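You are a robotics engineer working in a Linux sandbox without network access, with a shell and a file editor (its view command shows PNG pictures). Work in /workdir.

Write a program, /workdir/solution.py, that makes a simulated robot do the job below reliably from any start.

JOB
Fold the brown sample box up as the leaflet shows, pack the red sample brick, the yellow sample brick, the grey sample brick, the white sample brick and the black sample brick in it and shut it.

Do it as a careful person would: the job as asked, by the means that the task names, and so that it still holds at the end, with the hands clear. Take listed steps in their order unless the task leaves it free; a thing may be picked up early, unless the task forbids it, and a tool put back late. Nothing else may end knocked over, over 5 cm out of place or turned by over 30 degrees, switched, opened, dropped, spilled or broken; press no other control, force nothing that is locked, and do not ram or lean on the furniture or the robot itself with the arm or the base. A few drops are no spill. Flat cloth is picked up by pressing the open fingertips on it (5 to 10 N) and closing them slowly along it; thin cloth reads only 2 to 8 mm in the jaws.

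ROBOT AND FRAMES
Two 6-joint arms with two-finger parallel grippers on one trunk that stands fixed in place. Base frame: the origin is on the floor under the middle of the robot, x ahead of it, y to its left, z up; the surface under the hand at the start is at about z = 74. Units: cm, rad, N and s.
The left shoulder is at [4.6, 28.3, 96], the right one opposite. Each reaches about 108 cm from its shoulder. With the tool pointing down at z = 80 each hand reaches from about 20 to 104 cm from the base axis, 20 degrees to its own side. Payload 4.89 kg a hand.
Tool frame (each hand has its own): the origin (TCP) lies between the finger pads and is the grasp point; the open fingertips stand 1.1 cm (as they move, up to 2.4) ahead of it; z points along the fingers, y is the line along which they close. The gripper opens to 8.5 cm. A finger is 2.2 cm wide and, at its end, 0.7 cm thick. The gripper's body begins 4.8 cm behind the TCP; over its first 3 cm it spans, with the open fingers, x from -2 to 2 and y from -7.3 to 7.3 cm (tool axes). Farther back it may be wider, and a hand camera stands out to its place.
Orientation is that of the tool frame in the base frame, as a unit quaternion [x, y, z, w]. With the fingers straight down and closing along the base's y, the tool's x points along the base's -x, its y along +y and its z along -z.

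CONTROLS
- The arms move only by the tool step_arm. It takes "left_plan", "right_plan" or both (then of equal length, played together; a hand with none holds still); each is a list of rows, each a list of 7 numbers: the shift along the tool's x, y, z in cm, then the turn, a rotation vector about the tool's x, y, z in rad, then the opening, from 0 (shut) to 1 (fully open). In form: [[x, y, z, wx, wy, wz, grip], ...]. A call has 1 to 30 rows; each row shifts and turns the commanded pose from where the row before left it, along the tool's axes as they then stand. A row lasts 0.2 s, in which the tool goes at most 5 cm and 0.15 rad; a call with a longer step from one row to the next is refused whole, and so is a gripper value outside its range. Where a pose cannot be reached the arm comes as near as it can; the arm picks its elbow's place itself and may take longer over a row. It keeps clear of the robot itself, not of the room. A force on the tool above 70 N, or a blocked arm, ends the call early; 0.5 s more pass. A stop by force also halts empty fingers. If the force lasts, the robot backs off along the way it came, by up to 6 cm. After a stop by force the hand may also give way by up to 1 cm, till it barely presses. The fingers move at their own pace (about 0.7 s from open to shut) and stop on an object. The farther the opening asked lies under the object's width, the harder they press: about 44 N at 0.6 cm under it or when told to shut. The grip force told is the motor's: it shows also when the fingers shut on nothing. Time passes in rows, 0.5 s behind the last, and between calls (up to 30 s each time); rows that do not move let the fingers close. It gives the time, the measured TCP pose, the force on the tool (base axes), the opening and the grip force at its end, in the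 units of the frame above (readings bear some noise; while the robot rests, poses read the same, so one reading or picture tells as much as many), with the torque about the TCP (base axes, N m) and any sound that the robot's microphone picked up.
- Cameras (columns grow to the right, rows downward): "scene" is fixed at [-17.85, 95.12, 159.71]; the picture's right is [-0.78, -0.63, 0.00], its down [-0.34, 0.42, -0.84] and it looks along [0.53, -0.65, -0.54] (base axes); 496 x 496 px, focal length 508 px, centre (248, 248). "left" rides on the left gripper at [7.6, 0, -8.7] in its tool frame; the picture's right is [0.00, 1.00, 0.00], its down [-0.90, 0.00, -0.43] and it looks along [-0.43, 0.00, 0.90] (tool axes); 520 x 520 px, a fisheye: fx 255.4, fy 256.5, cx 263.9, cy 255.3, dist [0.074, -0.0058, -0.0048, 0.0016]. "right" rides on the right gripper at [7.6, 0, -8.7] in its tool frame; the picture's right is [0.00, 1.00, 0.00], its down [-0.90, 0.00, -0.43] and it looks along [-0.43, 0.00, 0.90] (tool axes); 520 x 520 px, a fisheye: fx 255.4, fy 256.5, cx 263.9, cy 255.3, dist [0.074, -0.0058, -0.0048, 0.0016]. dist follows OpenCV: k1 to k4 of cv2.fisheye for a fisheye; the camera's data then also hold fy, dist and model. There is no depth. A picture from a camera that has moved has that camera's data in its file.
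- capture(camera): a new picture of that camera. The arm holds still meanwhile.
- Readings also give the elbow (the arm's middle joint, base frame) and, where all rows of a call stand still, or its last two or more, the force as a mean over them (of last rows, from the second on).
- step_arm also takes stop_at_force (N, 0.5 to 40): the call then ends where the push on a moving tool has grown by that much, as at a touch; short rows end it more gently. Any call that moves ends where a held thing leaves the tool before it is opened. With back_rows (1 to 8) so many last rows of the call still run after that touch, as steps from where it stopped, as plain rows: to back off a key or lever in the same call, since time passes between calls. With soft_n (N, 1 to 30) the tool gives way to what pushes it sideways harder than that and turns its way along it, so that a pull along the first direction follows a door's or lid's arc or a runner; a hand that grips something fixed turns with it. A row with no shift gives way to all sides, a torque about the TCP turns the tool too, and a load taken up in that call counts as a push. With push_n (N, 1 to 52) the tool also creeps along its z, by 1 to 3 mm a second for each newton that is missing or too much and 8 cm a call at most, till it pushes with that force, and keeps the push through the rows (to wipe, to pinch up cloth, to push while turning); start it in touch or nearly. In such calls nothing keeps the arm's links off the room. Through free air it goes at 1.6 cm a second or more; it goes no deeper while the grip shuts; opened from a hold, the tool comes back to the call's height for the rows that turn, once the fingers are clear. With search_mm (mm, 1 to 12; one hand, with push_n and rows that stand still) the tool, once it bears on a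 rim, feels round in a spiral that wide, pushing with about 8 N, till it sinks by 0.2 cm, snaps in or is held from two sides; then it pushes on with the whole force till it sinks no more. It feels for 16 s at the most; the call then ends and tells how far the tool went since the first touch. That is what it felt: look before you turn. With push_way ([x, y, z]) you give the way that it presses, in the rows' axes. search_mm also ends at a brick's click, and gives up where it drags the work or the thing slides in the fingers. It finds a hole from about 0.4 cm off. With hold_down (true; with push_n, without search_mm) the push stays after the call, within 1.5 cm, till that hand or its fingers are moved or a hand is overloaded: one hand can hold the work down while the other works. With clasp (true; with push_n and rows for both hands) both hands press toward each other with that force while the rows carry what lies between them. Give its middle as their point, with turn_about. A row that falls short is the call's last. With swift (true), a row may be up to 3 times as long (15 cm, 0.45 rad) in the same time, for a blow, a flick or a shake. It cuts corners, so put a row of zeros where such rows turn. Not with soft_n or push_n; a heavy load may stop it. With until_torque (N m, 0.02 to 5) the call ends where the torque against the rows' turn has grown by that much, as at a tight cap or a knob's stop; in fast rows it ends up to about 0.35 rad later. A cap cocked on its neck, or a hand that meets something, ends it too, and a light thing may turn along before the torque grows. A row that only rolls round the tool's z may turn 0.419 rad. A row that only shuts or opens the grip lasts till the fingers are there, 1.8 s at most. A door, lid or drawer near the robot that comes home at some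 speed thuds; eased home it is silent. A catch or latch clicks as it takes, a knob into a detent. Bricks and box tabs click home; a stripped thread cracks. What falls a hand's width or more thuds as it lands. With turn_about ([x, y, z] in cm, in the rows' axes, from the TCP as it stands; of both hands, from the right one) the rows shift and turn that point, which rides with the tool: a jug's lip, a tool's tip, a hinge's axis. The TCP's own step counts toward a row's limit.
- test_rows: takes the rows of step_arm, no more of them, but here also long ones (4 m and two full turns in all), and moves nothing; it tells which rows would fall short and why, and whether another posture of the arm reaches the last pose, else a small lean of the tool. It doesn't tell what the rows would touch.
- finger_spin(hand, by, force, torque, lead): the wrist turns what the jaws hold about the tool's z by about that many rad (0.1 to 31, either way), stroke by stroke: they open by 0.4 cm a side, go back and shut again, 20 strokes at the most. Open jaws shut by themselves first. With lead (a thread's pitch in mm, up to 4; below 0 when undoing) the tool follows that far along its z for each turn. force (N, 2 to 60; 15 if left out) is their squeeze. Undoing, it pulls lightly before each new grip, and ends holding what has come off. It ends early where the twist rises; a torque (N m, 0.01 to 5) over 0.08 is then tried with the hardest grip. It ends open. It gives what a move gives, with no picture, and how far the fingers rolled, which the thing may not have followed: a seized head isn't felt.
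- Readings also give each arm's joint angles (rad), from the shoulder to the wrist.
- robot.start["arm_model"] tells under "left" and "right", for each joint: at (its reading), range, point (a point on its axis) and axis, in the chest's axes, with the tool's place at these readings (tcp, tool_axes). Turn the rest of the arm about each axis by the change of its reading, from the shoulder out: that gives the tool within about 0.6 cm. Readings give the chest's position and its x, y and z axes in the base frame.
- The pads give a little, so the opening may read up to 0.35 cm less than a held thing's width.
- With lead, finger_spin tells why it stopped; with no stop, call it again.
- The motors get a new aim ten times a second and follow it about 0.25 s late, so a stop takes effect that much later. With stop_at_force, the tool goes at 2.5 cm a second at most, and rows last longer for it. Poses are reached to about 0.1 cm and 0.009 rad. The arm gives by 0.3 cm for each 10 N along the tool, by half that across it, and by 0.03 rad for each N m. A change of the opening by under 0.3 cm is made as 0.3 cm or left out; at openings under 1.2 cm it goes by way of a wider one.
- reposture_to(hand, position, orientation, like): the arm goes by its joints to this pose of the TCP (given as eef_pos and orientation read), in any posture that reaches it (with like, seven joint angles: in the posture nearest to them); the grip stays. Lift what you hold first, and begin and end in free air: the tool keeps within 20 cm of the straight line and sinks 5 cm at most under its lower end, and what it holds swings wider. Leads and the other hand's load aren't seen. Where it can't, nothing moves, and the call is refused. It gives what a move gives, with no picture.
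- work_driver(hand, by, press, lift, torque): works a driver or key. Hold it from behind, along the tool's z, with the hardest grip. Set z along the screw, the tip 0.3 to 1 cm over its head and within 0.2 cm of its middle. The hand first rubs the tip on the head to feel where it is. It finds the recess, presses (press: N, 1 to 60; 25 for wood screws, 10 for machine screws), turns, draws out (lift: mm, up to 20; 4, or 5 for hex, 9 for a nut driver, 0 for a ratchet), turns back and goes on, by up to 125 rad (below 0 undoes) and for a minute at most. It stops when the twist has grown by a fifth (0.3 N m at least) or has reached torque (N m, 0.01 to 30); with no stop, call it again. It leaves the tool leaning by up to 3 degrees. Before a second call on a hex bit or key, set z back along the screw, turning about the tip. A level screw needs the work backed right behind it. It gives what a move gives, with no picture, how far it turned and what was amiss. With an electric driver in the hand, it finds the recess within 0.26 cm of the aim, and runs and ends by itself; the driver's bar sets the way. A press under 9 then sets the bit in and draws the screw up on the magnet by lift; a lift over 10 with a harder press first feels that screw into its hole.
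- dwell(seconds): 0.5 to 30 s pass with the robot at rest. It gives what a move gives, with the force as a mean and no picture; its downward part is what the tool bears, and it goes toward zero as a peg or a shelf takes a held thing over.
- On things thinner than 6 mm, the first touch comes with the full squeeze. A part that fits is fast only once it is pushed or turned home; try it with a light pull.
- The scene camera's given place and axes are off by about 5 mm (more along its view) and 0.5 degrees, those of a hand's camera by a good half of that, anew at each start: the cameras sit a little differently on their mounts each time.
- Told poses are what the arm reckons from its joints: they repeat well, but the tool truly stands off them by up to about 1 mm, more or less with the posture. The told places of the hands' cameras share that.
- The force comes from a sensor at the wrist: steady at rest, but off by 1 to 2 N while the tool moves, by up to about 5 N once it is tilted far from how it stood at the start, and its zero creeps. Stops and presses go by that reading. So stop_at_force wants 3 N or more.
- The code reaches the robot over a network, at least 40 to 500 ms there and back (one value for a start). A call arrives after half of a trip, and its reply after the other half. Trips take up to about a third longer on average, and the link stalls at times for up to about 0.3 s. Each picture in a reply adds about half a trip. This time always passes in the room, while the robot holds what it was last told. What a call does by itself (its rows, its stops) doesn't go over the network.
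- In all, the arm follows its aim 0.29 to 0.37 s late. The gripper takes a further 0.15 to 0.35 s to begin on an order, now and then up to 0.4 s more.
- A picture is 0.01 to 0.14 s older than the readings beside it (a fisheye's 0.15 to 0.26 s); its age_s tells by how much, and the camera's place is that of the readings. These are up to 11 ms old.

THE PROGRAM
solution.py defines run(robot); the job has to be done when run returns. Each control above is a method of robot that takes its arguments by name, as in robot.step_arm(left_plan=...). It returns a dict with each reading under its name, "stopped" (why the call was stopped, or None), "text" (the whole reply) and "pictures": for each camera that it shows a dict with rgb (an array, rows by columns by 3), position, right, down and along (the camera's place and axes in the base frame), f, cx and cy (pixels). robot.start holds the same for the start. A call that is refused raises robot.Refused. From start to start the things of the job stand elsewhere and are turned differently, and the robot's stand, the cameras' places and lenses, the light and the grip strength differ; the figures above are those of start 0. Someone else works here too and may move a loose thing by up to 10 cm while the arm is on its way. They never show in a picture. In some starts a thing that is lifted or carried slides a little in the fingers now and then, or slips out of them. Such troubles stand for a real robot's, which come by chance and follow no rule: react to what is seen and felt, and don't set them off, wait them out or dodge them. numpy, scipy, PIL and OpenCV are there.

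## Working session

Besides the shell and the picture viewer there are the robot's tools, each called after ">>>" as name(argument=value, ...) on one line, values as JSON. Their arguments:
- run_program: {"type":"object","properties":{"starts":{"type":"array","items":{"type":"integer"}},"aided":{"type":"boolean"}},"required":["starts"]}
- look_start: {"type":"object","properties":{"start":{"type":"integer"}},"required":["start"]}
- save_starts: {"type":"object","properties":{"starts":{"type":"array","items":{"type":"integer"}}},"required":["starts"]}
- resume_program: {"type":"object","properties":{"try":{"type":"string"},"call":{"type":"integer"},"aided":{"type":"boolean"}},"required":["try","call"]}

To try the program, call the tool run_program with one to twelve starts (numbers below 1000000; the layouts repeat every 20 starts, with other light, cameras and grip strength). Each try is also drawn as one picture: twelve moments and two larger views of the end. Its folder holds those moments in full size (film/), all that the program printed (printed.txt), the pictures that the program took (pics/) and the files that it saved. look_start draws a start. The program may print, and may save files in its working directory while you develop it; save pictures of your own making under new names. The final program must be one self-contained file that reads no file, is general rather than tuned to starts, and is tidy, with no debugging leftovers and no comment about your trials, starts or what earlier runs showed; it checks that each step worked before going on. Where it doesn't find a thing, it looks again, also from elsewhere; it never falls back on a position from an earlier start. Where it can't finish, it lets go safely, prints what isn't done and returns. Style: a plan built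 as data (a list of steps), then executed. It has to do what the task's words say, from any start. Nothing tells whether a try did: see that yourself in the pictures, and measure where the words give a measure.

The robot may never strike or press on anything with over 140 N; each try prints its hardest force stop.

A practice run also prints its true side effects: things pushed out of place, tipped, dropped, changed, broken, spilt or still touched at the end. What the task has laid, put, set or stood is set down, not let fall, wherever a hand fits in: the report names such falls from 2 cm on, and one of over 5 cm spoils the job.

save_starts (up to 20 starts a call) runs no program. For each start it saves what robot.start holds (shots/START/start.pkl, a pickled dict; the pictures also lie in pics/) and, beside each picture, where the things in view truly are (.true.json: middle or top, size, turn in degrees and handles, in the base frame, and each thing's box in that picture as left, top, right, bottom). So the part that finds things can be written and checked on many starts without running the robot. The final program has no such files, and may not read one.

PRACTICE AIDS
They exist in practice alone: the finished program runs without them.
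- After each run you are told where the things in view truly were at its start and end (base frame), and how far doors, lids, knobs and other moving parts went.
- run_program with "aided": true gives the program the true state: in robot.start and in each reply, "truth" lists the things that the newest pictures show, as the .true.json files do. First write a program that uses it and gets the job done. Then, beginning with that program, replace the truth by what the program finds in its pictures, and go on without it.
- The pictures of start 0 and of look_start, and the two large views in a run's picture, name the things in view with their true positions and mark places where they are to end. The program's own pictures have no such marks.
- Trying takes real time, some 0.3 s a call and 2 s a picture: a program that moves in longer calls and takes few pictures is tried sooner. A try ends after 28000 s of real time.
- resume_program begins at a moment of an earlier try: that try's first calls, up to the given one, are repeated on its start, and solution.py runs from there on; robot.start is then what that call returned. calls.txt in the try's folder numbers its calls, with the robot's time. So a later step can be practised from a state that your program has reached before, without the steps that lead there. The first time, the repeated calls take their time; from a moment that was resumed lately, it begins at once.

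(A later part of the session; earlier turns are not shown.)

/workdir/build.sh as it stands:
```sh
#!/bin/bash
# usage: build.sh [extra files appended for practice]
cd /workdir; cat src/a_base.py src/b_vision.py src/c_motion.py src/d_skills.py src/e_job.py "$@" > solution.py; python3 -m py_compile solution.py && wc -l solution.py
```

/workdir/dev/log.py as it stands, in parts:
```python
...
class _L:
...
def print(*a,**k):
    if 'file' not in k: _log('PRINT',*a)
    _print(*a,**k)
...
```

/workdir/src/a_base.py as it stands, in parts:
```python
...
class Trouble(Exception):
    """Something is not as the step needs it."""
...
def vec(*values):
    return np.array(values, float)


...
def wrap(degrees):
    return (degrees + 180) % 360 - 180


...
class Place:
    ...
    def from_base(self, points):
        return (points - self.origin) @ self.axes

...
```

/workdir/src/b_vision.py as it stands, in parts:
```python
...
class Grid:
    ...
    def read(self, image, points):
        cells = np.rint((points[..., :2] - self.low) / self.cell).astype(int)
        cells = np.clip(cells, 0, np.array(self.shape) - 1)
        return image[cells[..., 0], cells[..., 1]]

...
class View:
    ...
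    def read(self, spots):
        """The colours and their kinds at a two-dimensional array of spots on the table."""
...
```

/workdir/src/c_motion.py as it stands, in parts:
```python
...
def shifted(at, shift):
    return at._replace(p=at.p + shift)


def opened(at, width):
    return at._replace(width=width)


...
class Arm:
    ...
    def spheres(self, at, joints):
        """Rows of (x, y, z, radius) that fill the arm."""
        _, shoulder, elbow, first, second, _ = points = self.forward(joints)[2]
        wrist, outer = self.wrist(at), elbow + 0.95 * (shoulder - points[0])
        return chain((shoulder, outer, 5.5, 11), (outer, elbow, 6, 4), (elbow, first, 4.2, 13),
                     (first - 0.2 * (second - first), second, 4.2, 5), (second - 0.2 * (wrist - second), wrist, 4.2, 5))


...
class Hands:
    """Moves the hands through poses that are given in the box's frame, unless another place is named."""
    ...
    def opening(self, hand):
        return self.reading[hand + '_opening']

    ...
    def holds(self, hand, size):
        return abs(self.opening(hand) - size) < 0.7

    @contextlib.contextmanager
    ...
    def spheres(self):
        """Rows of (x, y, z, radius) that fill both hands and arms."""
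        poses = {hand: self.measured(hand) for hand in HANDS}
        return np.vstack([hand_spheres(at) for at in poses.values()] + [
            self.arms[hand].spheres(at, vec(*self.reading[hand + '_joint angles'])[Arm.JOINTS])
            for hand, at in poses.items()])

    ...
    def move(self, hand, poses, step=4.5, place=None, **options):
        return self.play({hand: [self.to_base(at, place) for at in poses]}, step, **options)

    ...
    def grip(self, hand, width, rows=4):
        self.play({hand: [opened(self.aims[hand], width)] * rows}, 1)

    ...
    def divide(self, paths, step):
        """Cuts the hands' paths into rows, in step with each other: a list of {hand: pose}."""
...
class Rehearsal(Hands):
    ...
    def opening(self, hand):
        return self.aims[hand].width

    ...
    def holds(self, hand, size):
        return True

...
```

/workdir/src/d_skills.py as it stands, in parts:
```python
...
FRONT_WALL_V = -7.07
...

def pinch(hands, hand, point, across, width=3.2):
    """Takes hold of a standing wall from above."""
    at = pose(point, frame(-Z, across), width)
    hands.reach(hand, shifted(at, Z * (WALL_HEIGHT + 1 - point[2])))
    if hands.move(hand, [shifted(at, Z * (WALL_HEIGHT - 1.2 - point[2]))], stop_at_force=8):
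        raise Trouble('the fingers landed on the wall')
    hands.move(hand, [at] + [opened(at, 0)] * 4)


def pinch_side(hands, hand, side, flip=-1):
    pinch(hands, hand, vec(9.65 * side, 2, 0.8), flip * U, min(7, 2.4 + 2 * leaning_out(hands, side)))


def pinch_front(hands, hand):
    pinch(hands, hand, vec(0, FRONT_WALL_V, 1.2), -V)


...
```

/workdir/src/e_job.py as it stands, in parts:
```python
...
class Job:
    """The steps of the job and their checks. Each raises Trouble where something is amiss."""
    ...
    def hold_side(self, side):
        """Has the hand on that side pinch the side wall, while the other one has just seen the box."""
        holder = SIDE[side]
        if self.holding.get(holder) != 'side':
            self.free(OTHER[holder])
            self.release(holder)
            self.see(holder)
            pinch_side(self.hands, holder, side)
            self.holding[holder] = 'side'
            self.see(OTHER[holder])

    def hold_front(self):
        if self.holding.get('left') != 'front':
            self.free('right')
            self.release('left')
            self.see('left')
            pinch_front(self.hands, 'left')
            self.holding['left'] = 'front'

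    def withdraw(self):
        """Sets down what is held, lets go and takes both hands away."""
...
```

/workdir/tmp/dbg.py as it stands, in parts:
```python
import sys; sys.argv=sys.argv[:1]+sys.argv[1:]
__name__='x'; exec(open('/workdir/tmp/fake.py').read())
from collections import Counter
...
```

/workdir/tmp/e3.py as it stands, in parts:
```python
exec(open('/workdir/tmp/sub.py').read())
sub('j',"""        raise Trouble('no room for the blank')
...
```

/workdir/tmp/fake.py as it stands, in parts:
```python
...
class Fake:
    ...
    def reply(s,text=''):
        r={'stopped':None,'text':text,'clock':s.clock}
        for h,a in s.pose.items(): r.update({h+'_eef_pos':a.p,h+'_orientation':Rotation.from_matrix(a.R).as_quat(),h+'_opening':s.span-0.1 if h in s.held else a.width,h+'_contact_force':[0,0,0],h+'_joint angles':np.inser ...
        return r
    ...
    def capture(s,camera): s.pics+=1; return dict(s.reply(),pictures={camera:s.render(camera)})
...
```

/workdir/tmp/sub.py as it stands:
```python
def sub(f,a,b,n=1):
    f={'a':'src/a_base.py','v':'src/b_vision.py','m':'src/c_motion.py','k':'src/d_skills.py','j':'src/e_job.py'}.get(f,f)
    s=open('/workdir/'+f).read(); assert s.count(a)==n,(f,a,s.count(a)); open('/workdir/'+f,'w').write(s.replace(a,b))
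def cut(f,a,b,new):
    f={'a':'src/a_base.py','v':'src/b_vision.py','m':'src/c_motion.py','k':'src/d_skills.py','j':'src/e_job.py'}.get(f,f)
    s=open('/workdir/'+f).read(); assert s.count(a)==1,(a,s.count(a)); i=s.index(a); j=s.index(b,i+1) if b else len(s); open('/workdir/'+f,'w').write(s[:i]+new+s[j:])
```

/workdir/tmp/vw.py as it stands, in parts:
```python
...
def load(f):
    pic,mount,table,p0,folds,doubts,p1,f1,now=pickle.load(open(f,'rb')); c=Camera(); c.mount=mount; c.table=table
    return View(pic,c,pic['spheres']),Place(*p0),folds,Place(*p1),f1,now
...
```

```bash
cd /workdir; cat > tmp/e1.py <<'E'
exec(open('/workdir/tmp/sub.py').read())
sub('m','''        return abs(self.opening(hand) - size) < 0.7
''','''        return abs(self.opening(hand) - size) < min(0.7, 0.6 * size)
''')
sub('k','''def pinch(hands, hand, point, across, width=3.2):
''','''def pinch(hands, hand, point, across, thickness, width=3.2):
''')
sub('k','''    hands.move(hand, [at] + [opened(at, 0)] * 4)
''','''    hands.move(hand, [at] + [opened(at, 0)] * 4)
    if not hands.holds(hand, thickness):
        raise Trouble('the fingers missed the wall')
''')
sub('k','''flip * U, min(7, 2.4''','''flip * U, 0.3, min(7, 2.4''')
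sub('k','''vec(0, FRONT_WALL_V, 1.2), -V)''','''vec(0, FRONT_WALL_V, 1.2), -V, 0.95)''')
sub('j','''            pinch_side(self.hands, holder, side)
            self.holding[holder] = 'side'
''','''            self.holding[holder] = 'side'
            pinch_side(self.hands, holder, side)
''')
sub('j','''            pinch_front(self.hands, 'left')
            self.holding['left'] = 'front'
''','''            self.holding['left'] = 'front'
            pinch_front(self.hands, 'left')
''')
sub('tmp/fake.py','''s.span-0.1 if h in s.held else a.width''','''s.span-0.1 if h in s.held else a.width or (0.93 if s.job and s.job.holding.get(h)=='front' else 0.28)''')
E
python3 tmp/e1.py
cat > dev/drop.py <<'E'

# ===== practice-only: let each brick go once while it crosses the tray =====
_play=Hands.play; _DROPPED=set(); _RNG=np.random.default_rng()
def play(self,paths,step,**o):
    if step==3 and self.load and self.load[1] not in _DROPPED and 'brick' in self.load[1]:
        _DROPPED.add(self.load[1]); hand=self.load[0]; box=self.scene.box
        a,b=self.aims[hand],paths[hand][0]; ua,ub=box.from_base(a.p)[0],box.from_base(b.p)[0]; s=np.sign(ua)
        u=s*_RNG.uniform(s*ub,11); moving=_RNG.random()<0.5; load,self.load=self.load,None
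        if moving:
            rows=[r[hand] for r in self.divide({hand:[b]},step)]; k=max(0,int((u-ua)/(ub-ua)*len(rows))-1)
            _play(self,{hand:rows[:k]+[opened(r,7.6) for r in rows[k:]]+[opened(b,7.6)]},5)
        else:
            at=shifted(a,(b.p-a.p)*(u-ua)/(ub-ua)); _play(self,{hand:[at]},step); self.grip(hand,7.6,2)
        self.grip(hand,a.width,2); self.load=load
        self.robot.capture(camera='scene'); t=_L.T.get(load[1].replace(' ',' sample '))
        print('DROP',load[1],f'u={u:.1f} slot={ub:.1f} moving={moving}',t and (box.from_base(vec(*t['centre'])),round(wrap(2*(t['yaw']-box.yaw-90))/2),t['tilt']))
        paths={hand:[self.aims[hand]]}
    return _play(self,paths,step,**o)
Hands.play=play
_nb2=Job.note_bricks
def note_bricks(self,views):
    r=_nb2(self,views)
    if 'back wall' in self.scene.folds and len(views)==1:
        v=views[0]; _pk.dump((dict(v.picture,spheres=self.hands.spheres()),v.camera.mount,v.camera.table,self.scene.box,self.scene.folds,self.scene.packed,r,_L.now),open(f'brk_{_L.n:03d}.pkl','wb'))
    return r
Job.note_bricks=note_bricks
E
./build.sh; OMP_NUM_THREADS=1 python3 tmp/fake.py 5 6; ./build.sh dev/log.py dev/drop.py
```

```text
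1790 solution.py
5 ok (1, 'left', 0, 0, 1) (51,-2,-90) (55,0,180) (47,-11,-150) aside 3/0 leaf 3.8 sim 1042s calls 518 pics 58 cpu 23
6 ok (1, 'left', 0, 0, 1) (51,2,-90) (55,0,180) (47,-11,-150) aside 2/0 leaf 11.8 sim 1005s calls 502 pics 57 cpu 21
1893 solution.py
```

>>> run_program(starts=[5,6,8,9,12,13,16,18,19], aided=true)

```text
start 5: the program ran to its end; ended at 1518 s after 793 calls; force stops 0; side effects: none; picture: runs/047_start5/film.png
truly, at the start (base frame, cm): brown sample box middle [52.6, 8.5, 74.1], turned -112.0 degrees; red sample brick middle [45.1, -21.3, 74.9], turned -3.0 degrees; brown sample box inside top [52.8, 8.4, 74.3], turned -112.0 degrees; yellow sample brick middle [61.9, -16.8, 74.9], turned -95.0 degrees; grey sample brick middle [55.5, -27.4, 74.9], turned 98.0 degrees; white sample brick middle [43.2, 26.7, 74.9], turned -169.0 degrees; black sample brick middle [65.5, 30.6, 74.9], turned -112.0 degrees; brown sample box left front ear middle [47.8, 23.3, 74.1], turned to -0.0 degrees (shut 90.0, open 0.0); brown sample box left side middle [57.1, 19.6, 74.1], turned to 0.0 degrees (shut 90.0, open 0.0); brown sample box left back ear middle [66.1, 16.0, 74.1], turned to 0.0 degrees (shut 90.0, open 0.0); brown sample box front wall middle [43.5, 12.1, 74.1], turned to -0.0 degrees (shut 90.0, open 0.0); brown sample box wall top middle [41.0, 13.1, 74.1], turned to -0.0 degrees (shut 90.0, open 0.0); brown sample box inner wall middle [38.6, 14.0, 74.1], turned to 0.0 degrees (shut 90.0, open 0.0); brown sample box right lid wing middle [66.5, -8.9, 74.1], turned to 0.0 degrees (shut 90.0, open 0.0); brown sample box right back ear middle [57.2, -6.3, 74.1], turned to 0.0 degrees (shut 90.0,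 open 0.0); leaflet middle [82.7, 38.1, 87.3], turned -83.0 degrees
truly, at the end (base frame, cm): brown sample box middle [47.3, -11.4, 74.1], turned -148.0 degrees; red sample brick middle [47.3, -12.0, 75.2], turned 122.0 degrees; brown sample box inside top [47.4, -11.5, 74.3], turned -148.0 degrees; yellow sample brick middle [44.6, -13.7, 75.8], turned 122.0 degrees; grey sample brick middle [41.9, -15.3, 75.8], turned 122.0 degrees; white sample brick middle [50.3, -10.1, 75.2], turned -58.0 degrees; black sample brick middle [53.0, -8.4, 75.2], turned 122.0 degrees; brown sample box right back ear middle [45.1, -21.1, 76.5], turned to 89.4 degrees (shut 90.0, open 0.0); brown sample box right lid wing middle [39.6, -16.6, 77.3], turned to 87.5 degrees (shut 90.0, open 0.0); brown sample box back wall middle [51.3, -17.7, 76.5], turned to 87.1 degrees (shut 90.0, open 0.0); brown sample box right side middle [39.1, -16.5, 76.5], turned to 89.1 degrees (shut 90.0, open 0.0); brown sample box lid middle [47.7, -12.0, 79.1], turned to 90.7 degrees (shut 90.0, open 0.0); brown sample box left back ear middle [57.0, -13.7, 76.5], turned to 89.4 degrees (shut 90.0, open 0.0)
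truly, parts that move: brown sample box left front ear turns from 90 (shut) to 0 (open) degrees: -0 at the start, -16.5 to 160.1 on the way, 89.6 at the end; brown sample box left side turns from 90 (shut) to 0 (open) degrees: 0 at the start, 0 to 142 on the way, 89.7 at the end; brown sample box left back ear turns from 90 (shut) to 0 (open) degrees: 0 at the start, -16.5 to 159.1 on the way, 89.4 at the end; brown sample box front wall turns from 90 (shut) to 0 (open) degrees: -0 at the start, -0 to 90.9 on the way, 89.4 at the end; brown sample box wall top turns from 90 (shut) to 0 (open) degrees: -0 at the start, -0 to 98.3 on the way, 87.9 at the end; brown sample box inner wall turns from 90 (shut) to 0 (open) degrees: 0 at the start, 0 to 110.1 on the way, 91.2 at the end; brown sample box right lid wing turns from 90 (shut) to 0 (open) degrees: 0 at the start, -0.8 to 149.3 on the way, 87.5 at the end; brown sample box right back ear turns from 90 (shut) to 0 (open) degrees: 0 at the start, -12.5 to 159.4 on the way, 89.4 at the end
Could not pack the red brick: the red brick slipped out.
DROP red brick u=5.7 slot=0.7 moving=False (array([5.58, 0.21, 1.2 ]), 0, 0)
Could not pack the red brick: the red brick slipped out.
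DROP yellow brick u=8.5 slot=3.9 moving=False (array([7.06, 0.29, 1.8 ]), 0, 90)
Could not pack the yellow brick: the yellow brick slipped out.
DROP grey brick u=10.6 slot=7.1 moving=False (array([11.17,  0.69,  1.5 ]), -8, 90)
Could not pack the grey brick: the grey brick slipped out.
DROP white brick u=-4.9 slot=-3.9 moving=False (array([-5.03,  0.35,  1.2 ]), 0, 0)
Could not pack the white brick: the white brick slipped out.
DROP black brick u=-10.0 slot=-7.1 moving=True (array([-14.43,   0.29,   0.9 ]), 1, 0)
Could not pack the black brick: the black brick slipped out.
The box is folded, packed and shut.
793 calls, 1518 s, real 2640 s; Bw=87 Fw=89 Iw=91 LBe=89 LFe=90 Lw=90 Ls=90 Lid=91 Fl=88 RBe=89 RFe=90 Rw=88 Rs=89 Wt=88

start 6: the program ran to its end; ended at 1397 s after 800 calls; force stops 0; side effects: mini red was dropped, not set down; red sample brick was let fall 5 cm into its place; picture: runs/047_start6/film.png
truly, at the start (base frame, cm): brown sample box middle [49.0, 3.1, 74.1], turned -99.0 degrees; red sample brick middle [59.7, -25.5, 74.9], turned 83.0 degrees; brown sample box inside top [49.1, 3.0, 74.3], turned -99.0 degrees; yellow sample brick middle [53.2, -17.8, 74.9], turned -74.0 degrees; grey sample brick middle [36.9, -17.5, 74.9], turned 119.0 degrees; white sample brick middle [37.1, 22.0, 74.9], turned -161.0 degrees; black sample brick middle [59.4, 33.7, 74.9], turned 100.0 degrees; leaflet middle [86.2, 41.4, 87.3], turned -86.0 degrees; brown sample box right back ear middle [56.8, -10.2, 74.1], turned to 0.0 degrees (shut 90.0, open 0.0); brown sample box right side middle [47.2, -8.8, 74.1], turned to 0.0 degrees (shut 90.0, open 0.0); brown sample box right lid wing middle [66.4, -10.7, 74.1], turned to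 0.0 degrees (shut 90.0, open 0.0); brown sample box left back ear middle [60.4, 13.5, 74.1], turned to 0.0 degrees (shut 90.0, open 0.0); brown sample box right front ear middle [37.3, -7.3, 74.1], turned to -0.0 degrees (shut 90.0, open 0.0); brown sample box left lid wing middle [69.7, 11.0, 74.1], turned to 0.0 degrees (shut 90.0, open 0.0); brown sample box back wall middle [58.6, 1.6, 74.1], turned to -0.0 degrees (shut 90.0, open 0.0); brown sample box left side middle [50.8, 15.0, 74.1], turned to 0.0 degrees (shut 90.0, open 0.0)
truly, at the end (base frame, cm): brown sample box middle [47.5, -11.6, 74.1], turned -148.0 degrees; red sample brick middle [47.6, -11.9, 75.2], turned -57.0 degrees; brown sample box inside top [47.5, -11.7, 74.3], turned -148.0 degrees; yellow sample brick middle [45.0, -13.5, 75.2], turned 123.0 degrees; grey sample brick middle [42.1, -15.6, 75.2], turned -57.0 degrees; white sample brick middle [50.3, -10.3, 75.8], turned -58.0 degrees; black sample brick middle [53.0, -8.4, 75.2], turned -57.0 degrees; brown sample box right back ear middle [45.3, -21.3, 76.5], turned to 89.4 degrees (shut 90.0, open 0.0); brown sample box right lid wing middle [39.9, -16.8, 77.1], turned to 89.6 degrees (shut 90.0, open 0.0); brown sample box back wall middle [51.5, -17.9, 76.5], turned to 87.3 degrees (shut 90.0, open 0.0); brown sample box right side middle [39.3, -16.7, 76.5], turned to 89.2 degrees (shut 90.0, open 0.0); brown sample box lid middle [47.8, -12.2, 78.9], turned to 92.2 degrees (shut 90.0, open 0.0); brown sample box left back ear middle [57.1, -13.9, 76.4], turned to 89.5 degrees (shut 90.0, open 0.0)
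truly, parts that move: brown sample box right back ear turns from 90 (shut) to 0 (open) degrees: 0 at the start, -14.3 to 158.4 on the way, 89.4 at the end; brown sample box right side turns from 90 (shut) to 0 (open) degrees: 0 at the start, 0 to 141.4 on the way, 89.2 at the end; brown sample box right lid wing turns from 90 (shut) to 0 (open) degrees: 0 at the start, 0 to 152.3 on the way, 89.6 at the end; brown sample box left back ear turns from 90 (shut) to 0 (open) degrees: 0 at the start, -20.6 to 156.3 on the way, 89.5 at the end; brown sample box right front ear turns from 90 (shut) to 0 (open) degrees: -0 at the start, -14.3 to 163.2 on the way, 89.6 at the end; brown sample box left lid wing turns from 90 (shut) to 0 (open) degrees: 0 at the start, 0 to 153 on the way, 90.1 at the end; brown sample box back wall turns from 90 (shut) to 0 (open) degrees: -0 at the start, -1.3 to 90.6 on the way, 87.3 at the end; brown sample box left side turns from 90 (shut) to 0 (open) degrees: 0 at the start, 0 to 143.5 on the way, 91.1 at the end
Could not fold one side wall up: the fingers missed the white brick.
DROP red brick u=1.7 slot=0.7 moving=True (array([4.16, 0.31, 1.2 ]), -2, 0)
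Could not pack the red brick: the red brick slipped out.
DROP yellow brick u=5.2 slot=3.9 moving=True (array([5.04, 0.34, 1.2 ]), 2, 0)
Could not pack the yellow brick: the yellow brick slipped out.
DROP grey brick u=7.3 slot=7.1 moving=False (array([7.22, 0.41, 1.2 ]), 0, 0)
Could not pack the grey brick: the grey brick slipped out.
DROP white brick u=-4.6 slot=-3.9 moving=True (array([-7.38,  0.36,  1.8 ]), 1, 90)
Could not pack the white brick: the white brick slipped out.
DROP black brick u=-9.4 slot=-7.1 moving=True (array([-6.09,  0.33,  1.2 ]), 0, 180)
Could not pack the black brick: the black brick slipped out.
The box is folded, packed and shut.
800 calls, 1397 s, real 2419 s; Bw=87 Fw=89 Iw=89 LBe=90 LFe=90 Lw=90 Ls=91 Lid=92 Fl=87 RBe=89 RFe=90 Rw=90 Rs=89 Wt=90

start 8: the program ran to its end; ended at 1525 s after 776 calls; force stops 0; side effects: mini red was dropped, not set down; red sample brick was let fall 5 cm into its place; picture: runs/047_start8/film.png
truly, at the start (base frame, cm): brown sample box middle [50.3, -0.3, 74.1], turned -102.0 degrees; red sample brick middle [44.3, -20.0, 74.9], turned 126.0 degrees; brown sample box inside top [50.5, -0.4, 74.3], turned -102.0 degrees; yellow sample brick middle [79.9, -13.1, 74.9], turned 69.0 degrees; grey sample brick middle [61.1, -23.4, 74.9], turned 19.0 degrees; white sample brick middle [43.1, 32.6, 74.9], turned 14.0 degrees; black sample brick middle [58.1, 28.9, 74.9], turned 168.0 degrees; brown sample box left side middle [52.7, 11.4, 74.1], turned to 0.0 degrees (shut 90.0, open 0.0); brown sample box left back ear middle [62.2, 9.5, 74.1], turned to 0.0 degrees (shut 90.0, open 0.0); brown sample box right lid wing middle [67.0, -15.0, 74.1], turned to 0.0 degrees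 (shut 90.0, open 0.0); brown sample box right back ear middle [57.4, -14.0, 74.1], turned to 0.0 degrees (shut 90.0, open 0.0); brown sample box left front ear middle [42.9, 13.4, 74.1], turned to -0.0 degrees (shut 90.0, open 0.0); brown sample box left lid wing middle [71.4, 6.5, 74.1], turned to 0.0 degrees (shut 90.0, open 0.0); brown sample box back wall middle [59.9, -2.3, 74.1], turned to -0.0 degrees (shut 90.0, open 0.0); brown sample box right side middle [47.9, -12.1, 74.1], turned to 0.0 degrees (shut 90.0, open 0.0); brown sample box front wall middle [40.7, 1.6, 74.1], turned to -0.0 degrees (shut 90.0, open 0.0)
truly, at the end (base frame, cm): brown sample box middle [47.3, -11.5, 74.1], turned -149.0 degrees; red sample brick middle [47.0, -12.2, 75.2], turned -58.0 degrees; brown sample box inside top [47.4, -11.6, 74.3], turned -149.0 degrees; yellow sample brick middle [44.3, -13.9, 75.2], turned 121.0 degrees; grey sample brick middle [41.5, -15.6, 75.2], turned 122.0 degrees; white sample brick middle [50.0, -10.4, 75.2], turned -57.0 degrees; black sample brick middle [52.6, -8.7, 75.2], turned 124.0 degrees; brown sample box right back ear middle [45.0, -21.2, 76.5], turned to 89.4 degrees (shut 90.0, open 0.0); brown sample box right lid wing middle [39.6, -16.6, 77.3], turned to 90.6 degrees (shut 90.0, open 0.0); brown sample box back wall middle [51.2, -17.9, 76.5], turned to 87.1 degrees (shut 90.0, open 0.0); brown sample box right side middle [39.0, -16.5, 76.5], turned to 89.1 degrees (shut 90.0, open 0.0); brown sample box lid middle [47.7, -12.1, 79.1], turned to 90.9 degrees (shut 90.0, open 0.0); brown sample box left back ear middle [56.9, -13.9, 76.4], turned to 89.7 degrees (shut 90.0, open 0.0)
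truly, parts that move: brown sample box left side turns from 90 (shut) to 0 (open) degrees: 0 at the start, 0 to 144.2 on the way, 91 at the end; brown sample box left back ear turns from 90 (shut) to 0 (open) degrees: 0 at the start, -22.5 to 161 on the way, 89.7 at the end; brown sample box right lid wing turns from 90 (shut) to 0 (open) degrees: 0 at the start, -0.2 to 153.1 on the way, 90.6 at the end; brown sample box right back ear turns from 90 (shut) to 0 (open) degrees: 0 at the start, -9.6 to 163.2 on the way, 89.4 at the end; brown sample box left front ear turns from 90 (shut) to 0 (open) degrees: -0 at the start, -22.5 to 157.2 on the way, 89.6 at the end; brown sample box left lid wing turns from 90 (shut) to 0 (open) degrees: 0 at the start, 0 to 148.4 on the way, 88.1 at the end; brown sample box back wall turns from 90 (shut) to 0 (open) degrees: -0 at the start, -1.2 to 90.7 on the way, 87.1 at the end; brown sample box right side turns from 90 (shut) to 0 (open) degrees: 0 at the start, 0 to 139.1 on the way, 89.1 at the end
Could not fold one side wall up: the grey brick slipped out.
DROP red brick u=0.9 slot=0.7 moving=False (array([0.74, 0.35, 1.2 ]), 0, 0)
Could not pack the red brick: the red brick slipped out.
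Could not pack the red brick: the fingers landed on something at the red brick.
DROP yellow brick u=9.5 slot=3.9 moving=True (array([11.1 ,  0.59,  0.9 ]), -1, 0)
Could not pack the yellow brick: the yellow brick slipped out.
DROP grey brick u=10.9 slot=7.1 moving=False (array([10.92,  1.08,  0.9 ]), 0, 0)
Could not pack the grey brick: the grey brick slipped out.
DROP white brick u=-4.8 slot=-3.9 moving=True (array([-5.32,  0.51,  1.2 ]), 0, 0)
Could not pack the white brick: the white brick slipped out.
DROP black brick u=-10.9 slot=-7.1 moving=False (array([-13.8 ,   0.25,   0.9 ]), 1, 180)
Could not pack the black brick: the black brick slipped out.
The box is folded, packed and shut.
776 calls, 1525 s, real 2734 s; Bw=87 Fw=89 Iw=90 LBe=90 LFe=90 Lw=88 Ls=91 Lid=91 Fl=88 RBe=89 RFe=90 Rw=91 Rs=89 Wt=89

start 9: the program ran to its end; ended at 1423 s after 800 calls; force stops 0; side effects: none; picture: runs/047_start9/film.png
truly, at the start (base frame, cm): brown sample box middle [54.6, 1.6, 74.1], turned -83.0 degrees; red sample brick middle [54.1, -22.7, 74.9], turned -3.0 degrees; brown sample box inside top [54.8, 1.6, 74.3], turned -83.0 degrees; yellow sample brick middle [39.6, -26.6, 74.9], turned 63.0 degrees; grey sample brick middle [30.5, -22.3, 74.9], turned -98.0 degrees; white sample brick middle [37.7, 28.9, 74.9], turned -120.0 degrees; black sample brick middle [48.9, 21.4, 74.9], turned -65.0 degrees; brown sample box left side middle [53.2, 13.5, 74.1], turned to 0.0 degrees (shut 90.0, open 0.0); brown sample box left back ear middle [62.9, 14.6, 74.1], turned to 0.0 degrees (shut 90.0, open 0.0); brown sample box left front ear middle [43.3, 12.4, 74.1], turned to -0.0 degrees (shut 90.0, open 0.0); brown sample box back wall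 middle [64.3, 2.7, 74.1], turned to -0.0 degrees (shut 90.0, open 0.0); brown sample box front wall middle [44.9, 0.5, 74.1], turned to -0.0 degrees (shut 90.0, open 0.0); brown sample box left lid wing middle [72.5, 14.7, 74.1], turned to 0.0 degrees (shut 90.0, open 0.0); brown sample box wall top middle [42.2, 0.1, 74.1], turned to -0.0 degrees (shut 90.0, open 0.0); brown sample box inner wall middle [39.6, -0.2, 74.1], turned to 0.0 degrees (shut 90.0, open 0.0); brown sample box right side middle [56.0, -10.3, 74.1], turned to 0.0 degrees (shut 90.0, open 0.0)
truly, at the end (base frame, cm): brown sample box middle [47.6, -11.4, 74.1], turned -149.0 degrees; red sample brick middle [47.7, -11.7, 75.2], turned -58.0 degrees; brown sample box inside top [47.7, -11.5, 74.3], turned -149.0 degrees; yellow sample brick middle [44.9, -13.5, 75.8], turned 115.0 degrees; grey sample brick middle [42.6, -15.1, 75.2], turned -58.0 degrees; white sample brick middle [50.6, -10.1, 75.2], turned -60.0 degrees; black sample brick middle [53.4, -8.5, 75.8], turned 122.0 degrees; brown sample box right back ear middle [45.2, -21.1, 76.5], turned to 89.4 degrees (shut 90.0, open 0.0); brown sample box right lid wing middle [39.9, -16.5, 77.3], turned to 88.4 degrees (shut 90.0, open 0.0); brown sample box back wall middle [51.5, -17.8, 76.5], turned to 87.1 degrees (shut 90.0, open 0.0); brown sample box right side middle [39.3, -16.4, 76.5], turned to 89.1 degrees (shut 90.0, open 0.0); brown sample box lid middle [48.0, -12.0, 79.1], turned to 90.9 degrees (shut 90.0, open 0.0); leaflet middle [76.9, 40.4, 87.3], turned -96.0 degrees; brown sample box left back ear middle [57.2, -13.8, 76.5], turned to 89.6 degrees (shut 90.0, open 0.0)
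truly, parts that move: brown sample box left side turns from 90 (shut) to 0 (open) degrees: 0 at the start, 0 to 142.1 on the way, 90.6 at the end; brown sample box left back ear turns from 90 (shut) to 0 (open) degrees: 0 at the start, -16.6 to 161.2 on the way, 89.6 at the end; brown sample box left front ear turns from 90 (shut) to 0 (open) degrees: -0 at the start, -16.6 to 159.3 on the way, 89.6 at the end; brown sample box back wall turns from 90 (shut) to 0 (open) degrees: -0 at the start, -1.3 to 90.7 on the way, 87.1 at the end; brown sample box front wall turns from 90 (shut) to 0 (open) degrees: -0 at the start, -0.1 to 90.7 on the way, 89.4 at the end; brown sample box left lid wing turns from 90 (shut) to 0 (open) degrees: 0 at the start, 0 to 152.1 on the way, 89.4 at the end; brown sample box wall top turns from 90 (shut) to 0 (open) degrees: -0 at the start, -0 to 98.5 on the way, 88.3 at the end; brown sample box inner wall turns from 90 (shut) to 0 (open) degrees: 0 at the start, 0 to 108.7 on the way, 90.8 at the end
DROP red brick u=4.6 slot=0.7 moving=True (array([6.74, 0.26, 1.2 ]), 0, 0)
Could not pack the red brick: the red brick slipped out.
DROP yellow brick u=8.8 slot=3.9 moving=False (array([7.36, 0.31, 1.8 ]), 1, 90)
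Could not pack the yellow brick: the yellow brick slipped out.
DROP grey brick u=9.5 slot=7.1 moving=False (array([6.27, 0.3 , 1.2 ]), 0, 180)
Could not pack the grey brick: the grey brick slipped out.
DROP white brick u=-8.8 slot=-3.9 moving=True (array([-11.44,   0.25,   0.9 ]), -1, 0)
Could not pack the white brick: the white brick slipped out.
Could not pack the white brick: the white brick slipped out.
Could not pack the black brick: the black brick slipped out.
DROP black brick u=-9.0 slot=-7.1 moving=False (array([-7.98,  0.19,  1.8 ]), -1, 90)
Could not pack the black brick: the black brick slipped out.
The box is folded, packed and shut.
800 calls, 1423 s, real 2480 s; Bw=87 Fw=89 Iw=91 LBe=90 LFe=90 Lw=89 Ls=91 Lid=91 Fl=88 RBe=89 RFe=90 Rw=88 Rs=89 Wt=88

start 12: the program ran to its end; ended at 1141 s after 643 calls; force stops 0; side effects: yellow sample brick was let fall 5 cm into its place; picture: runs/047_start12/film.png
truly, at the start (base frame, cm): brown sample box middle [42.9, 0.2, 74.1], turned -124.0 degrees; red sample brick middle [52.0, -29.0, 74.9], turned -162.0 degrees; brown sample box inside top [43.1, 0.1, 74.3], turned -124.0 degrees; yellow sample brick middle [31.2, -19.2, 74.9], turned 66.0 degrees; grey sample brick middle [62.2, -32.8, 74.9], turned 155.0 degrees; white sample brick middle [39.4, 27.1, 74.9], turned -169.0 degrees; black sample brick middle [59.7, 29.3, 74.9], turned -108.0 degrees; leaflet middle [77.3, 39.2, 87.3], turned -89.0 degrees; brown sample box left side middle [49.7, 10.1, 74.1], turned to 0.0 degrees (shut 90.0, open 0.0); brown sample box left back ear middle [57.7, 4.6, 74.1], turned to 0.0 degrees (shut 90.0, open 0.0); brown sample box left front ear middle [41.5, 15.7, 74.1], turned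 to -0.0 degrees (shut 90.0, open 0.0); brown sample box left lid wing middle [65.1, -1.7, 74.1], turned to 0.0 degrees (shut 90.0, open 0.0); brown sample box lid flap middle [65.9, -15.6, 74.1], turned to 0.0 degrees (shut 90.0, open 0.0); brown sample box right lid wing middle [52.6, -19.8, 74.1], turned to 0.0 degrees (shut 90.0, open 0.0); brown sample box back wall middle [51.0, -5.4, 74.1], turned to -0.0 degrees (shut 90.0, open 0.0); brown sample box lid middle [58.6, -10.6, 74.1], turned to 0.0 degrees (shut 90.0, open 0.0)
truly, at the end (base frame, cm): brown sample box middle [51.1, -2.1, 74.1], turned -90.0 degrees; red sample brick middle [51.5, -2.4, 75.2], turned -1.0 degrees; brown sample box inside top [51.2, -2.1, 74.3], turned -90.0 degrees; yellow sample brick middle [51.4, -5.6, 75.2], turned -1.0 degrees; grey sample brick middle [51.4, -8.8, 75.2], turned 179.0 degrees; white sample brick middle [37.0, -2.8, 74.9], turned -1.0 degrees; black sample brick middle [59.7, 29.3, 74.9], turned -108.0 degrees; leaflet middle [77.3, 39.2, 87.3], turned -89.0 degrees; brown sample box right side middle [51.0, -11.8, 76.5], turned to 89.0 degrees (shut 90.0, open 0.0)
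truly, parts that move: brown sample box left side turns from 90 (shut) to 0 (open) degrees: 0 at the start, 0 to 145 on the way, 89.9 at the end; brown sample box left back ear turns from 90 (shut) to 0 (open) degrees: 0 at the start, -24.7 to 164.2 on the way, 96.5 at the end; brown sample box left front ear turns from 90 (shut) to 0 (open) degrees: -0 at the start, -24.7 to 163.6 on the way, 89.6 at the end; brown sample box left lid wing turns from 90 (shut) to 0 (open) degrees: 0 at the start, 0 to 1.1 on the way, 0.7 at the end; brown sample box lid flap turns from 90 (shut) to 0 (open) degrees: 0 at the start, 0 to 0 on the way, -0 at the end; brown sample box right lid wing turns from 90 (shut) to 0 (open) degrees: 0 at the start, -1 to 11.1 on the way, -1 at the end; brown sample box back wall turns from 90 (shut) to 0 (open) degrees: -0 at the start, -1.3 to 86 on the way, 37 at the end; brown sample box lid turns from 90 (shut) to 0 (open) degrees: 0 at the start, -0.5 to 4.6 on the way, -0.5 at the end
DROP red brick u=6.8 slot=0.7 moving=True (array([14.01,  0.2 ,  0.9 ]), -2, 180)
Could not pack the red brick: the red brick slipped out.
DROP yellow brick u=4.9 slot=3.9 moving=False (array([4.55, 0.27, 1.2 ]), 2, 0)
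Could not pack the yellow brick: the yellow brick slipped out.
DROP grey brick u=7.3 slot=7.1 moving=True (array([11.65, -0.38,  0.9 ]), -1, 0)
Could not pack the grey brick: the grey brick slipped out.
DROP white brick u=-4.2 slot=-3.9 moving=True (array([-5.18,  0.39,  1.2 ]), 2, 0)
Could not pack the white brick: the white brick slipped out.
Could not pack the white brick: the arms have no room to move brick.
Could not pack the white brick: the arms have no room to move brick.
Could not pack the white brick: the arms have no room to move brick.
Could not pack the white brick: the arms have no room to move brick.
Could not pack the white brick: the arms have no room to move brick.
643 1141s pack the white brick: FAILED (51,-2,-91) Rs=89
Not done: pack the white brick; pack the black brick; fold the left wing in; fold the right wing in; fold the flap in; shut the lid; take the hands away.
643 calls, 1141 s, real 1853 s; Bw=37 Fw=89 Iw=93 LBe=96 LFe=90 Lw=1 Ls=90 RBe=93 RFe=90 Rw=-1 Rs=89 Wt=86

start 13: the program ran to its end; ended at 1464 s after 792 calls; force stops 0; side effects: mini red was dropped, not set down; red sample brick was let fall 6 cm into its place; picture: runs/047_start13/film.png
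truly, at the start (base frame, cm): brown sample box middle [48.2, 9.1, 74.1], turned -105.0 degrees; red sample brick middle [61.5, -23.8, 74.9], turned 36.0 degrees; brown sample box inside top [48.3, 9.1, 74.3], turned -105.0 degrees; yellow sample brick middle [47.4, -10.0, 74.9], turned 86.0 degrees; grey sample brick middle [55.5, -11.6, 74.9], turned -157.0 degrees; white sample brick middle [56.0, 35.3, 74.9], turned -71.0 degrees; black sample brick middle [58.1, 44.3, 74.9], turned 176.0 degrees; brown sample box left side middle [51.3, 20.7, 74.1], turned to 0.0 degrees (shut 90.0, open 0.0); brown sample box right back ear middle [54.5, -5.0, 74.1], turned to 0.0 degrees (shut 90.0, open 0.0); brown sample box left front ear middle [41.6, 23.3, 74.1], turned to -0.0 degrees (shut 90.0, open 0.0); brown sample box right lid wing middle [64.1, -6.5, 74.1], turned to 0.0 degrees (shut 90.0, open 0.0); brown sample box left back ear middle [60.6, 18.2, 74.1], turned to 0.0 degrees (shut 90.0, open 0.0); brown sample box right side middle [45.1, -2.5, 74.1], turned to 0.0 degrees (shut 90.0, open 0.0); leaflet middle [80.2, 47.9, 87.3], turned -88.0 degrees; brown sample box back wall middle [57.6, 6.6, 74.1], turned to -0.0 degrees (shut 90.0, open 0.0); brown sample box left lid wing middle [69.7, 14.8, 74.1], turned to 0.0 degrees (shut 90.0, open 0.0)
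truly, at the end (base frame, cm): brown sample box middle [47.3, -11.5, 74.1], turned -148.0 degrees; red sample brick middle [47.4, -11.7, 75.2], turned 122.0 degrees; brown sample box inside top [47.3, -11.7, 74.3], turned -148.0 degrees; yellow sample brick middle [44.8, -13.2, 75.2], turned 122.0 degrees; grey sample brick middle [41.6, -15.4, 75.2], turned -57.0 degrees; white sample brick middle [50.1, -10.1, 75.8], turned -58.0 degrees; black sample brick middle [52.7, -8.4, 75.2], turned 122.0 degrees; brown sample box right back ear middle [45.1, -21.3, 76.5], turned to 89.4 degrees (shut 90.0, open 0.0); brown sample box right lid wing middle [39.6, -16.8, 77.2], turned to 88.9 degrees (shut 90.0, open 0.0); brown sample box back wall middle [51.2, -17.9, 76.5], turned to 87.2 degrees (shut 90.0, open 0.0); brown sample box right side middle [39.0, -16.7, 76.5], turned to 89.1 degrees (shut 90.0, open 0.0); brown sample box lid middle [47.6, -12.1, 79.0], turned to 91.8 degrees (shut 90.0, open 0.0); brown sample box left back ear middle [57.0, -13.8, 76.5], turned to 89.4 degrees (shut 90.0, open 0.0)
truly, parts that move: brown sample box left side turns from 90 (shut) to 0 (open) degrees: 0 at the start, 0 to 142.8 on the way, 89.6 at the end; brown sample box right back ear turns from 90 (shut) to 0 (open) degrees: 0 at the start, -14 to 159.9 on the way, 89.4 at the end; brown sample box left front ear turns from 90 (shut) to 0 (open) degrees: -0 at the start, -18.5 to 160.4 on the way, 89.6 at the end; brown sample box right lid wing turns from 90 (shut) to 0 (open) degrees: 0 at the start, -1 to 150.3 on the way, 88.9 at the end; brown sample box left back ear turns from 90 (shut) to 0 (open) degrees: 0 at the start, -18.4 to 159.9 on the way, 89.4 at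 the end; brown sample box right side turns from 90 (shut) to 0 (open) degrees: 0 at the start, 0 to 141.2 on the way, 89.1 at the end; brown sample box back wall turns from 90 (shut) to 0 (open) degrees: -0 at the start, -1.2 to 90.7 on the way, 87.2 at the end; brown sample box left lid wing turns from 90 (shut) to 0 (open) degrees: 0 at the start, -0.1 to 150.8 on the way, 88.7 at the end
Could not fold one side wall up: the fingers missed the grey brick.
DROP red brick u=3.9 slot=0.7 moving=False (array([3.61, 0.36, 1.2 ]), -3, 0)
Could not pack the red brick: the red brick slipped out.
DROP yellow brick u=9.5 slot=3.9 moving=False (array([5.89, 0.26, 1.2 ]), 0, 180)
Could not pack the yellow brick: the yellow brick slipped out.
DROP grey brick u=10.0 slot=7.1 moving=False (array([14.01,  0.17,  0.9 ]), 1, 180)
Could not pack the grey brick: the grey brick slipped out.
DROP white brick u=-8.8 slot=-3.9 moving=False (array([-7.89,  0.36,  1.8 ]), -7, 90)
Could not pack the white brick: the white brick slipped out.
DROP black brick u=-7.6 slot=-7.1 moving=False (array([-7.36,  0.31,  1.2 ]), 0, 0)
Could not pack the black brick: the black brick slipped out.
The box is folded, packed and shut.
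792 calls, 1464 s, real 2510 s; Bw=87 Fw=89 Iw=91 LBe=89 LFe=90 Lw=89 Ls=90 Lid=92 Fl=88 RBe=89 RFe=90 Rw=89 Rs=89 Wt=88

start 16: the program ran to its end; ended at 1447 s after 782 calls; force stops 0; side effects: yellow sample brick was let fall 5 cm into its place; picture: runs/047_start16/film.png
truly, at the start (base frame, cm): brown sample box middle [56.0, -5.7, 74.1], turned -114.0 degrees; red sample brick middle [65.9, -30.9, 74.9], turned -68.0 degrees; brown sample box inside top [56.1, -5.7, 74.3], turned -114.0 degrees; yellow sample brick middle [76.7, -35.6, 74.9], turned -92.0 degrees; grey sample brick middle [56.5, -37.0, 74.9], turned -27.0 degrees; white sample brick middle [46.1, 18.0, 74.9], turned -21.0 degrees; black sample brick middle [64.6, 10.6, 74.9], turned 148.0 degrees; brown sample box left side middle [60.8, 5.3, 74.1], turned to 0.0 degrees (shut 90.0, open 0.0); brown sample box left back ear middle [69.7, 1.3, 74.1], turned to 0.0 degrees (shut 90.0, open 0.0); brown sample box left front ear middle [51.7, 9.3, 74.1], turned to -0.0 degrees (shut 90.0, open 0.0); brown sample box right lid wing middle [69.2, -23.5, 74.1], turned to 0.0 degrees (shut 90.0, open 0.0); brown sample box back wall middle [64.9, -9.6, 74.1], turned to -0.0 degrees (shut 90.0, open 0.0); brown sample box right back ear middle [60.0, -20.6, 74.1], turned to 0.0 degrees (shut 90.0, open 0.0); brown sample box left lid wing middle [78.1, -3.5, 74.1], turned to 0.0 degrees (shut 90.0, open 0.0); brown sample box front wall middle [47.0, -1.7, 74.1], turned to -0.0 degrees (shut 90.0, open 0.0); brown sample box wall top middle [44.6, -0.6, 74.1], turned to -0.0 degrees (shut 90.0, open 0.0)
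truly, at the end (base frame, cm): brown sample box middle [50.3, -10.9, 74.1], turned -147.0 degrees; red sample brick middle [50.5, -11.2, 75.2], turned -57.0 degrees; brown sample box inside top [50.4, -11.0, 74.3], turned -147.0 degrees; yellow sample brick middle [48.0, -13.0, 75.2], turned -58.0 degrees; grey sample brick middle [45.2, -14.7, 75.2], turned 123.0 degrees; white sample brick middle [53.2, -9.6, 75.8], turned 124.0 degrees; black sample brick middle [55.9, -7.8, 75.8], turned -56.0 degrees; brown sample box right back ear middle [48.3, -20.7, 76.5], turned to 89.3 degrees (shut 90.0, open 0.0); brown sample box right lid wing middle [42.7, -16.2, 77.4], turned to 87.5 degrees (shut 90.0, open 0.0); brown sample box right side middle [42.2, -16.1, 76.5], turned to 88.9 degrees (shut 90.0, open 0.0); brown sample box back wall middle [54.4, -17.2, 76.5], turned to 87.1 degrees (shut 90.0, open 0.0); brown sample box lid middle [50.7, -11.5, 79.1], turned to 90.6 degrees (shut 90.0, open 0.0)
truly, parts that move: brown sample box left side turns from 90 (shut) to 0 (open) degrees: 0 at the start, 0 to 141.9 on the way, 90.1 at the end; brown sample box left back ear turns from 90 (shut) to 0 (open) degrees: 0 at the start, -16.2 to 159.1 on the way, 89.4 at the end; brown sample box left front ear turns from 90 (shut) to 0 (open) degrees: -0 at the start, -16.3 to 161.3 on the way, 89.6 at the end; brown sample box right lid wing turns from 90 (shut) to 0 (open) degrees: 0 at the start, -0.8 to 147 on the way, 87.5 at the end; brown sample box back wall turns from 90 (shut) to 0 (open) degrees: -0 at the start, -1.2 to 90.7 on the way, 87.1 at the end; brown sample box right back ear turns from 90 (shut) to 0 (open) degrees: 0 at the start, -13.2 to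 160.5 on the way, 89.3 at the end; brown sample box left lid wing turns from 90 (shut) to 0 (open) degrees: 0 at the start, 0 to 153.2 on the way, 90.1 at the end; brown sample box front wall turns from 90 (shut) to 0 (open) degrees: -0 at the start, -0 to 91.1 on the way, 89.4 at the end
DROP red brick u=6.3 slot=0.7 moving=True (array([6.31, 0.28, 1.2 ]), 2, 0)
Could not pack the red brick: the red brick slipped out.
DROP yellow brick u=6.0 slot=3.9 moving=False (array([5.95, 0.29, 1.2 ]), 2, 0)
Could not pack the yellow brick: the yellow brick slipped out.
DROP grey brick u=10.9 slot=7.1 moving=True (array([13.34,  0.39,  0.9 ]), 6, 0)
Could not pack the grey brick: the grey brick slipped out.
DROP white brick u=-10.7 slot=-3.9 moving=False (array([-12.06,  -0.69,   1.5 ]), 10, 90)
Could not pack the white brick: the white brick slipped out.
DROP black brick u=-8.9 slot=-7.1 moving=False (array([-8.09,  0.3 ,  1.8 ]), 0, 90)
Could not pack the black brick: the black brick slipped out.
Could not shut the lid: the box does not look as it should.
The box is folded, packed and shut.
782 calls, 1447 s, real 2544 s; Bw=87 Fw=89 Iw=94 LBe=89 LFe=90 Lw=90 Ls=90 Lid=91 Fl=88 RBe=89 RFe=90 Rw=88 Rs=89 Wt=85

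start 18: the program ran to its end; ended at 1476 s after 746 calls; force stops 0; side effects: none; picture: runs/047_start18/film.png
truly, at the start (base frame, cm): brown sample box middle [62.2, -3.4, 74.1], turned 74.0 degrees; red sample brick middle [61.8, -36.0, 74.9], turned 67.0 degrees; brown sample box inside top [62.0, -3.3, 74.3], turned 74.0 degrees; yellow sample brick middle [33.6, -27.9, 74.9], turned 109.0 degrees; grey sample brick middle [51.9, -31.3, 74.9], turned -5.0 degrees; white sample brick middle [50.7, 17.3, 74.9], turned -93.0 degrees; black sample brick middle [38.7, 23.4, 74.9], turned 4.0 degrees; brown sample box right back ear middle [56.2, 10.9, 74.1], turned to 0.0 degrees (shut 90.0, open 0.0); brown sample box right side middle [65.6, 8.2, 74.1], turned to 0.0 degrees (shut 90.0, open 0.0); brown sample box right lid wing middle [46.8, 12.6, 74.1], turned to 0.0 degrees (shut 90.0, open 0.0); brown sample box back wall middle [52.8, -0.6, 74.1], turned to -0.0 degrees (shut 90.0, open 0.0); brown sample box lid middle [43.9, 2.0, 74.1], turned to 0.0 degrees (shut 90.0, open 0.0); brown sample box right front ear middle [75.2, 5.3, 74.1], turned to -0.0 degrees (shut 90.0, open 0.0); brown sample box front wall middle [71.6, -6.1, 74.1], turned to -0.0 degrees (shut 90.0, open 0.0); brown sample box lid flap middle [35.5, 4.5, 74.1], turned to 0.0 degrees (shut 90.0, open 0.0); brown sample box wall top middle [74.1, -6.9, 74.1], turned to -0.0 degrees (shut 90.0, open 0.0)
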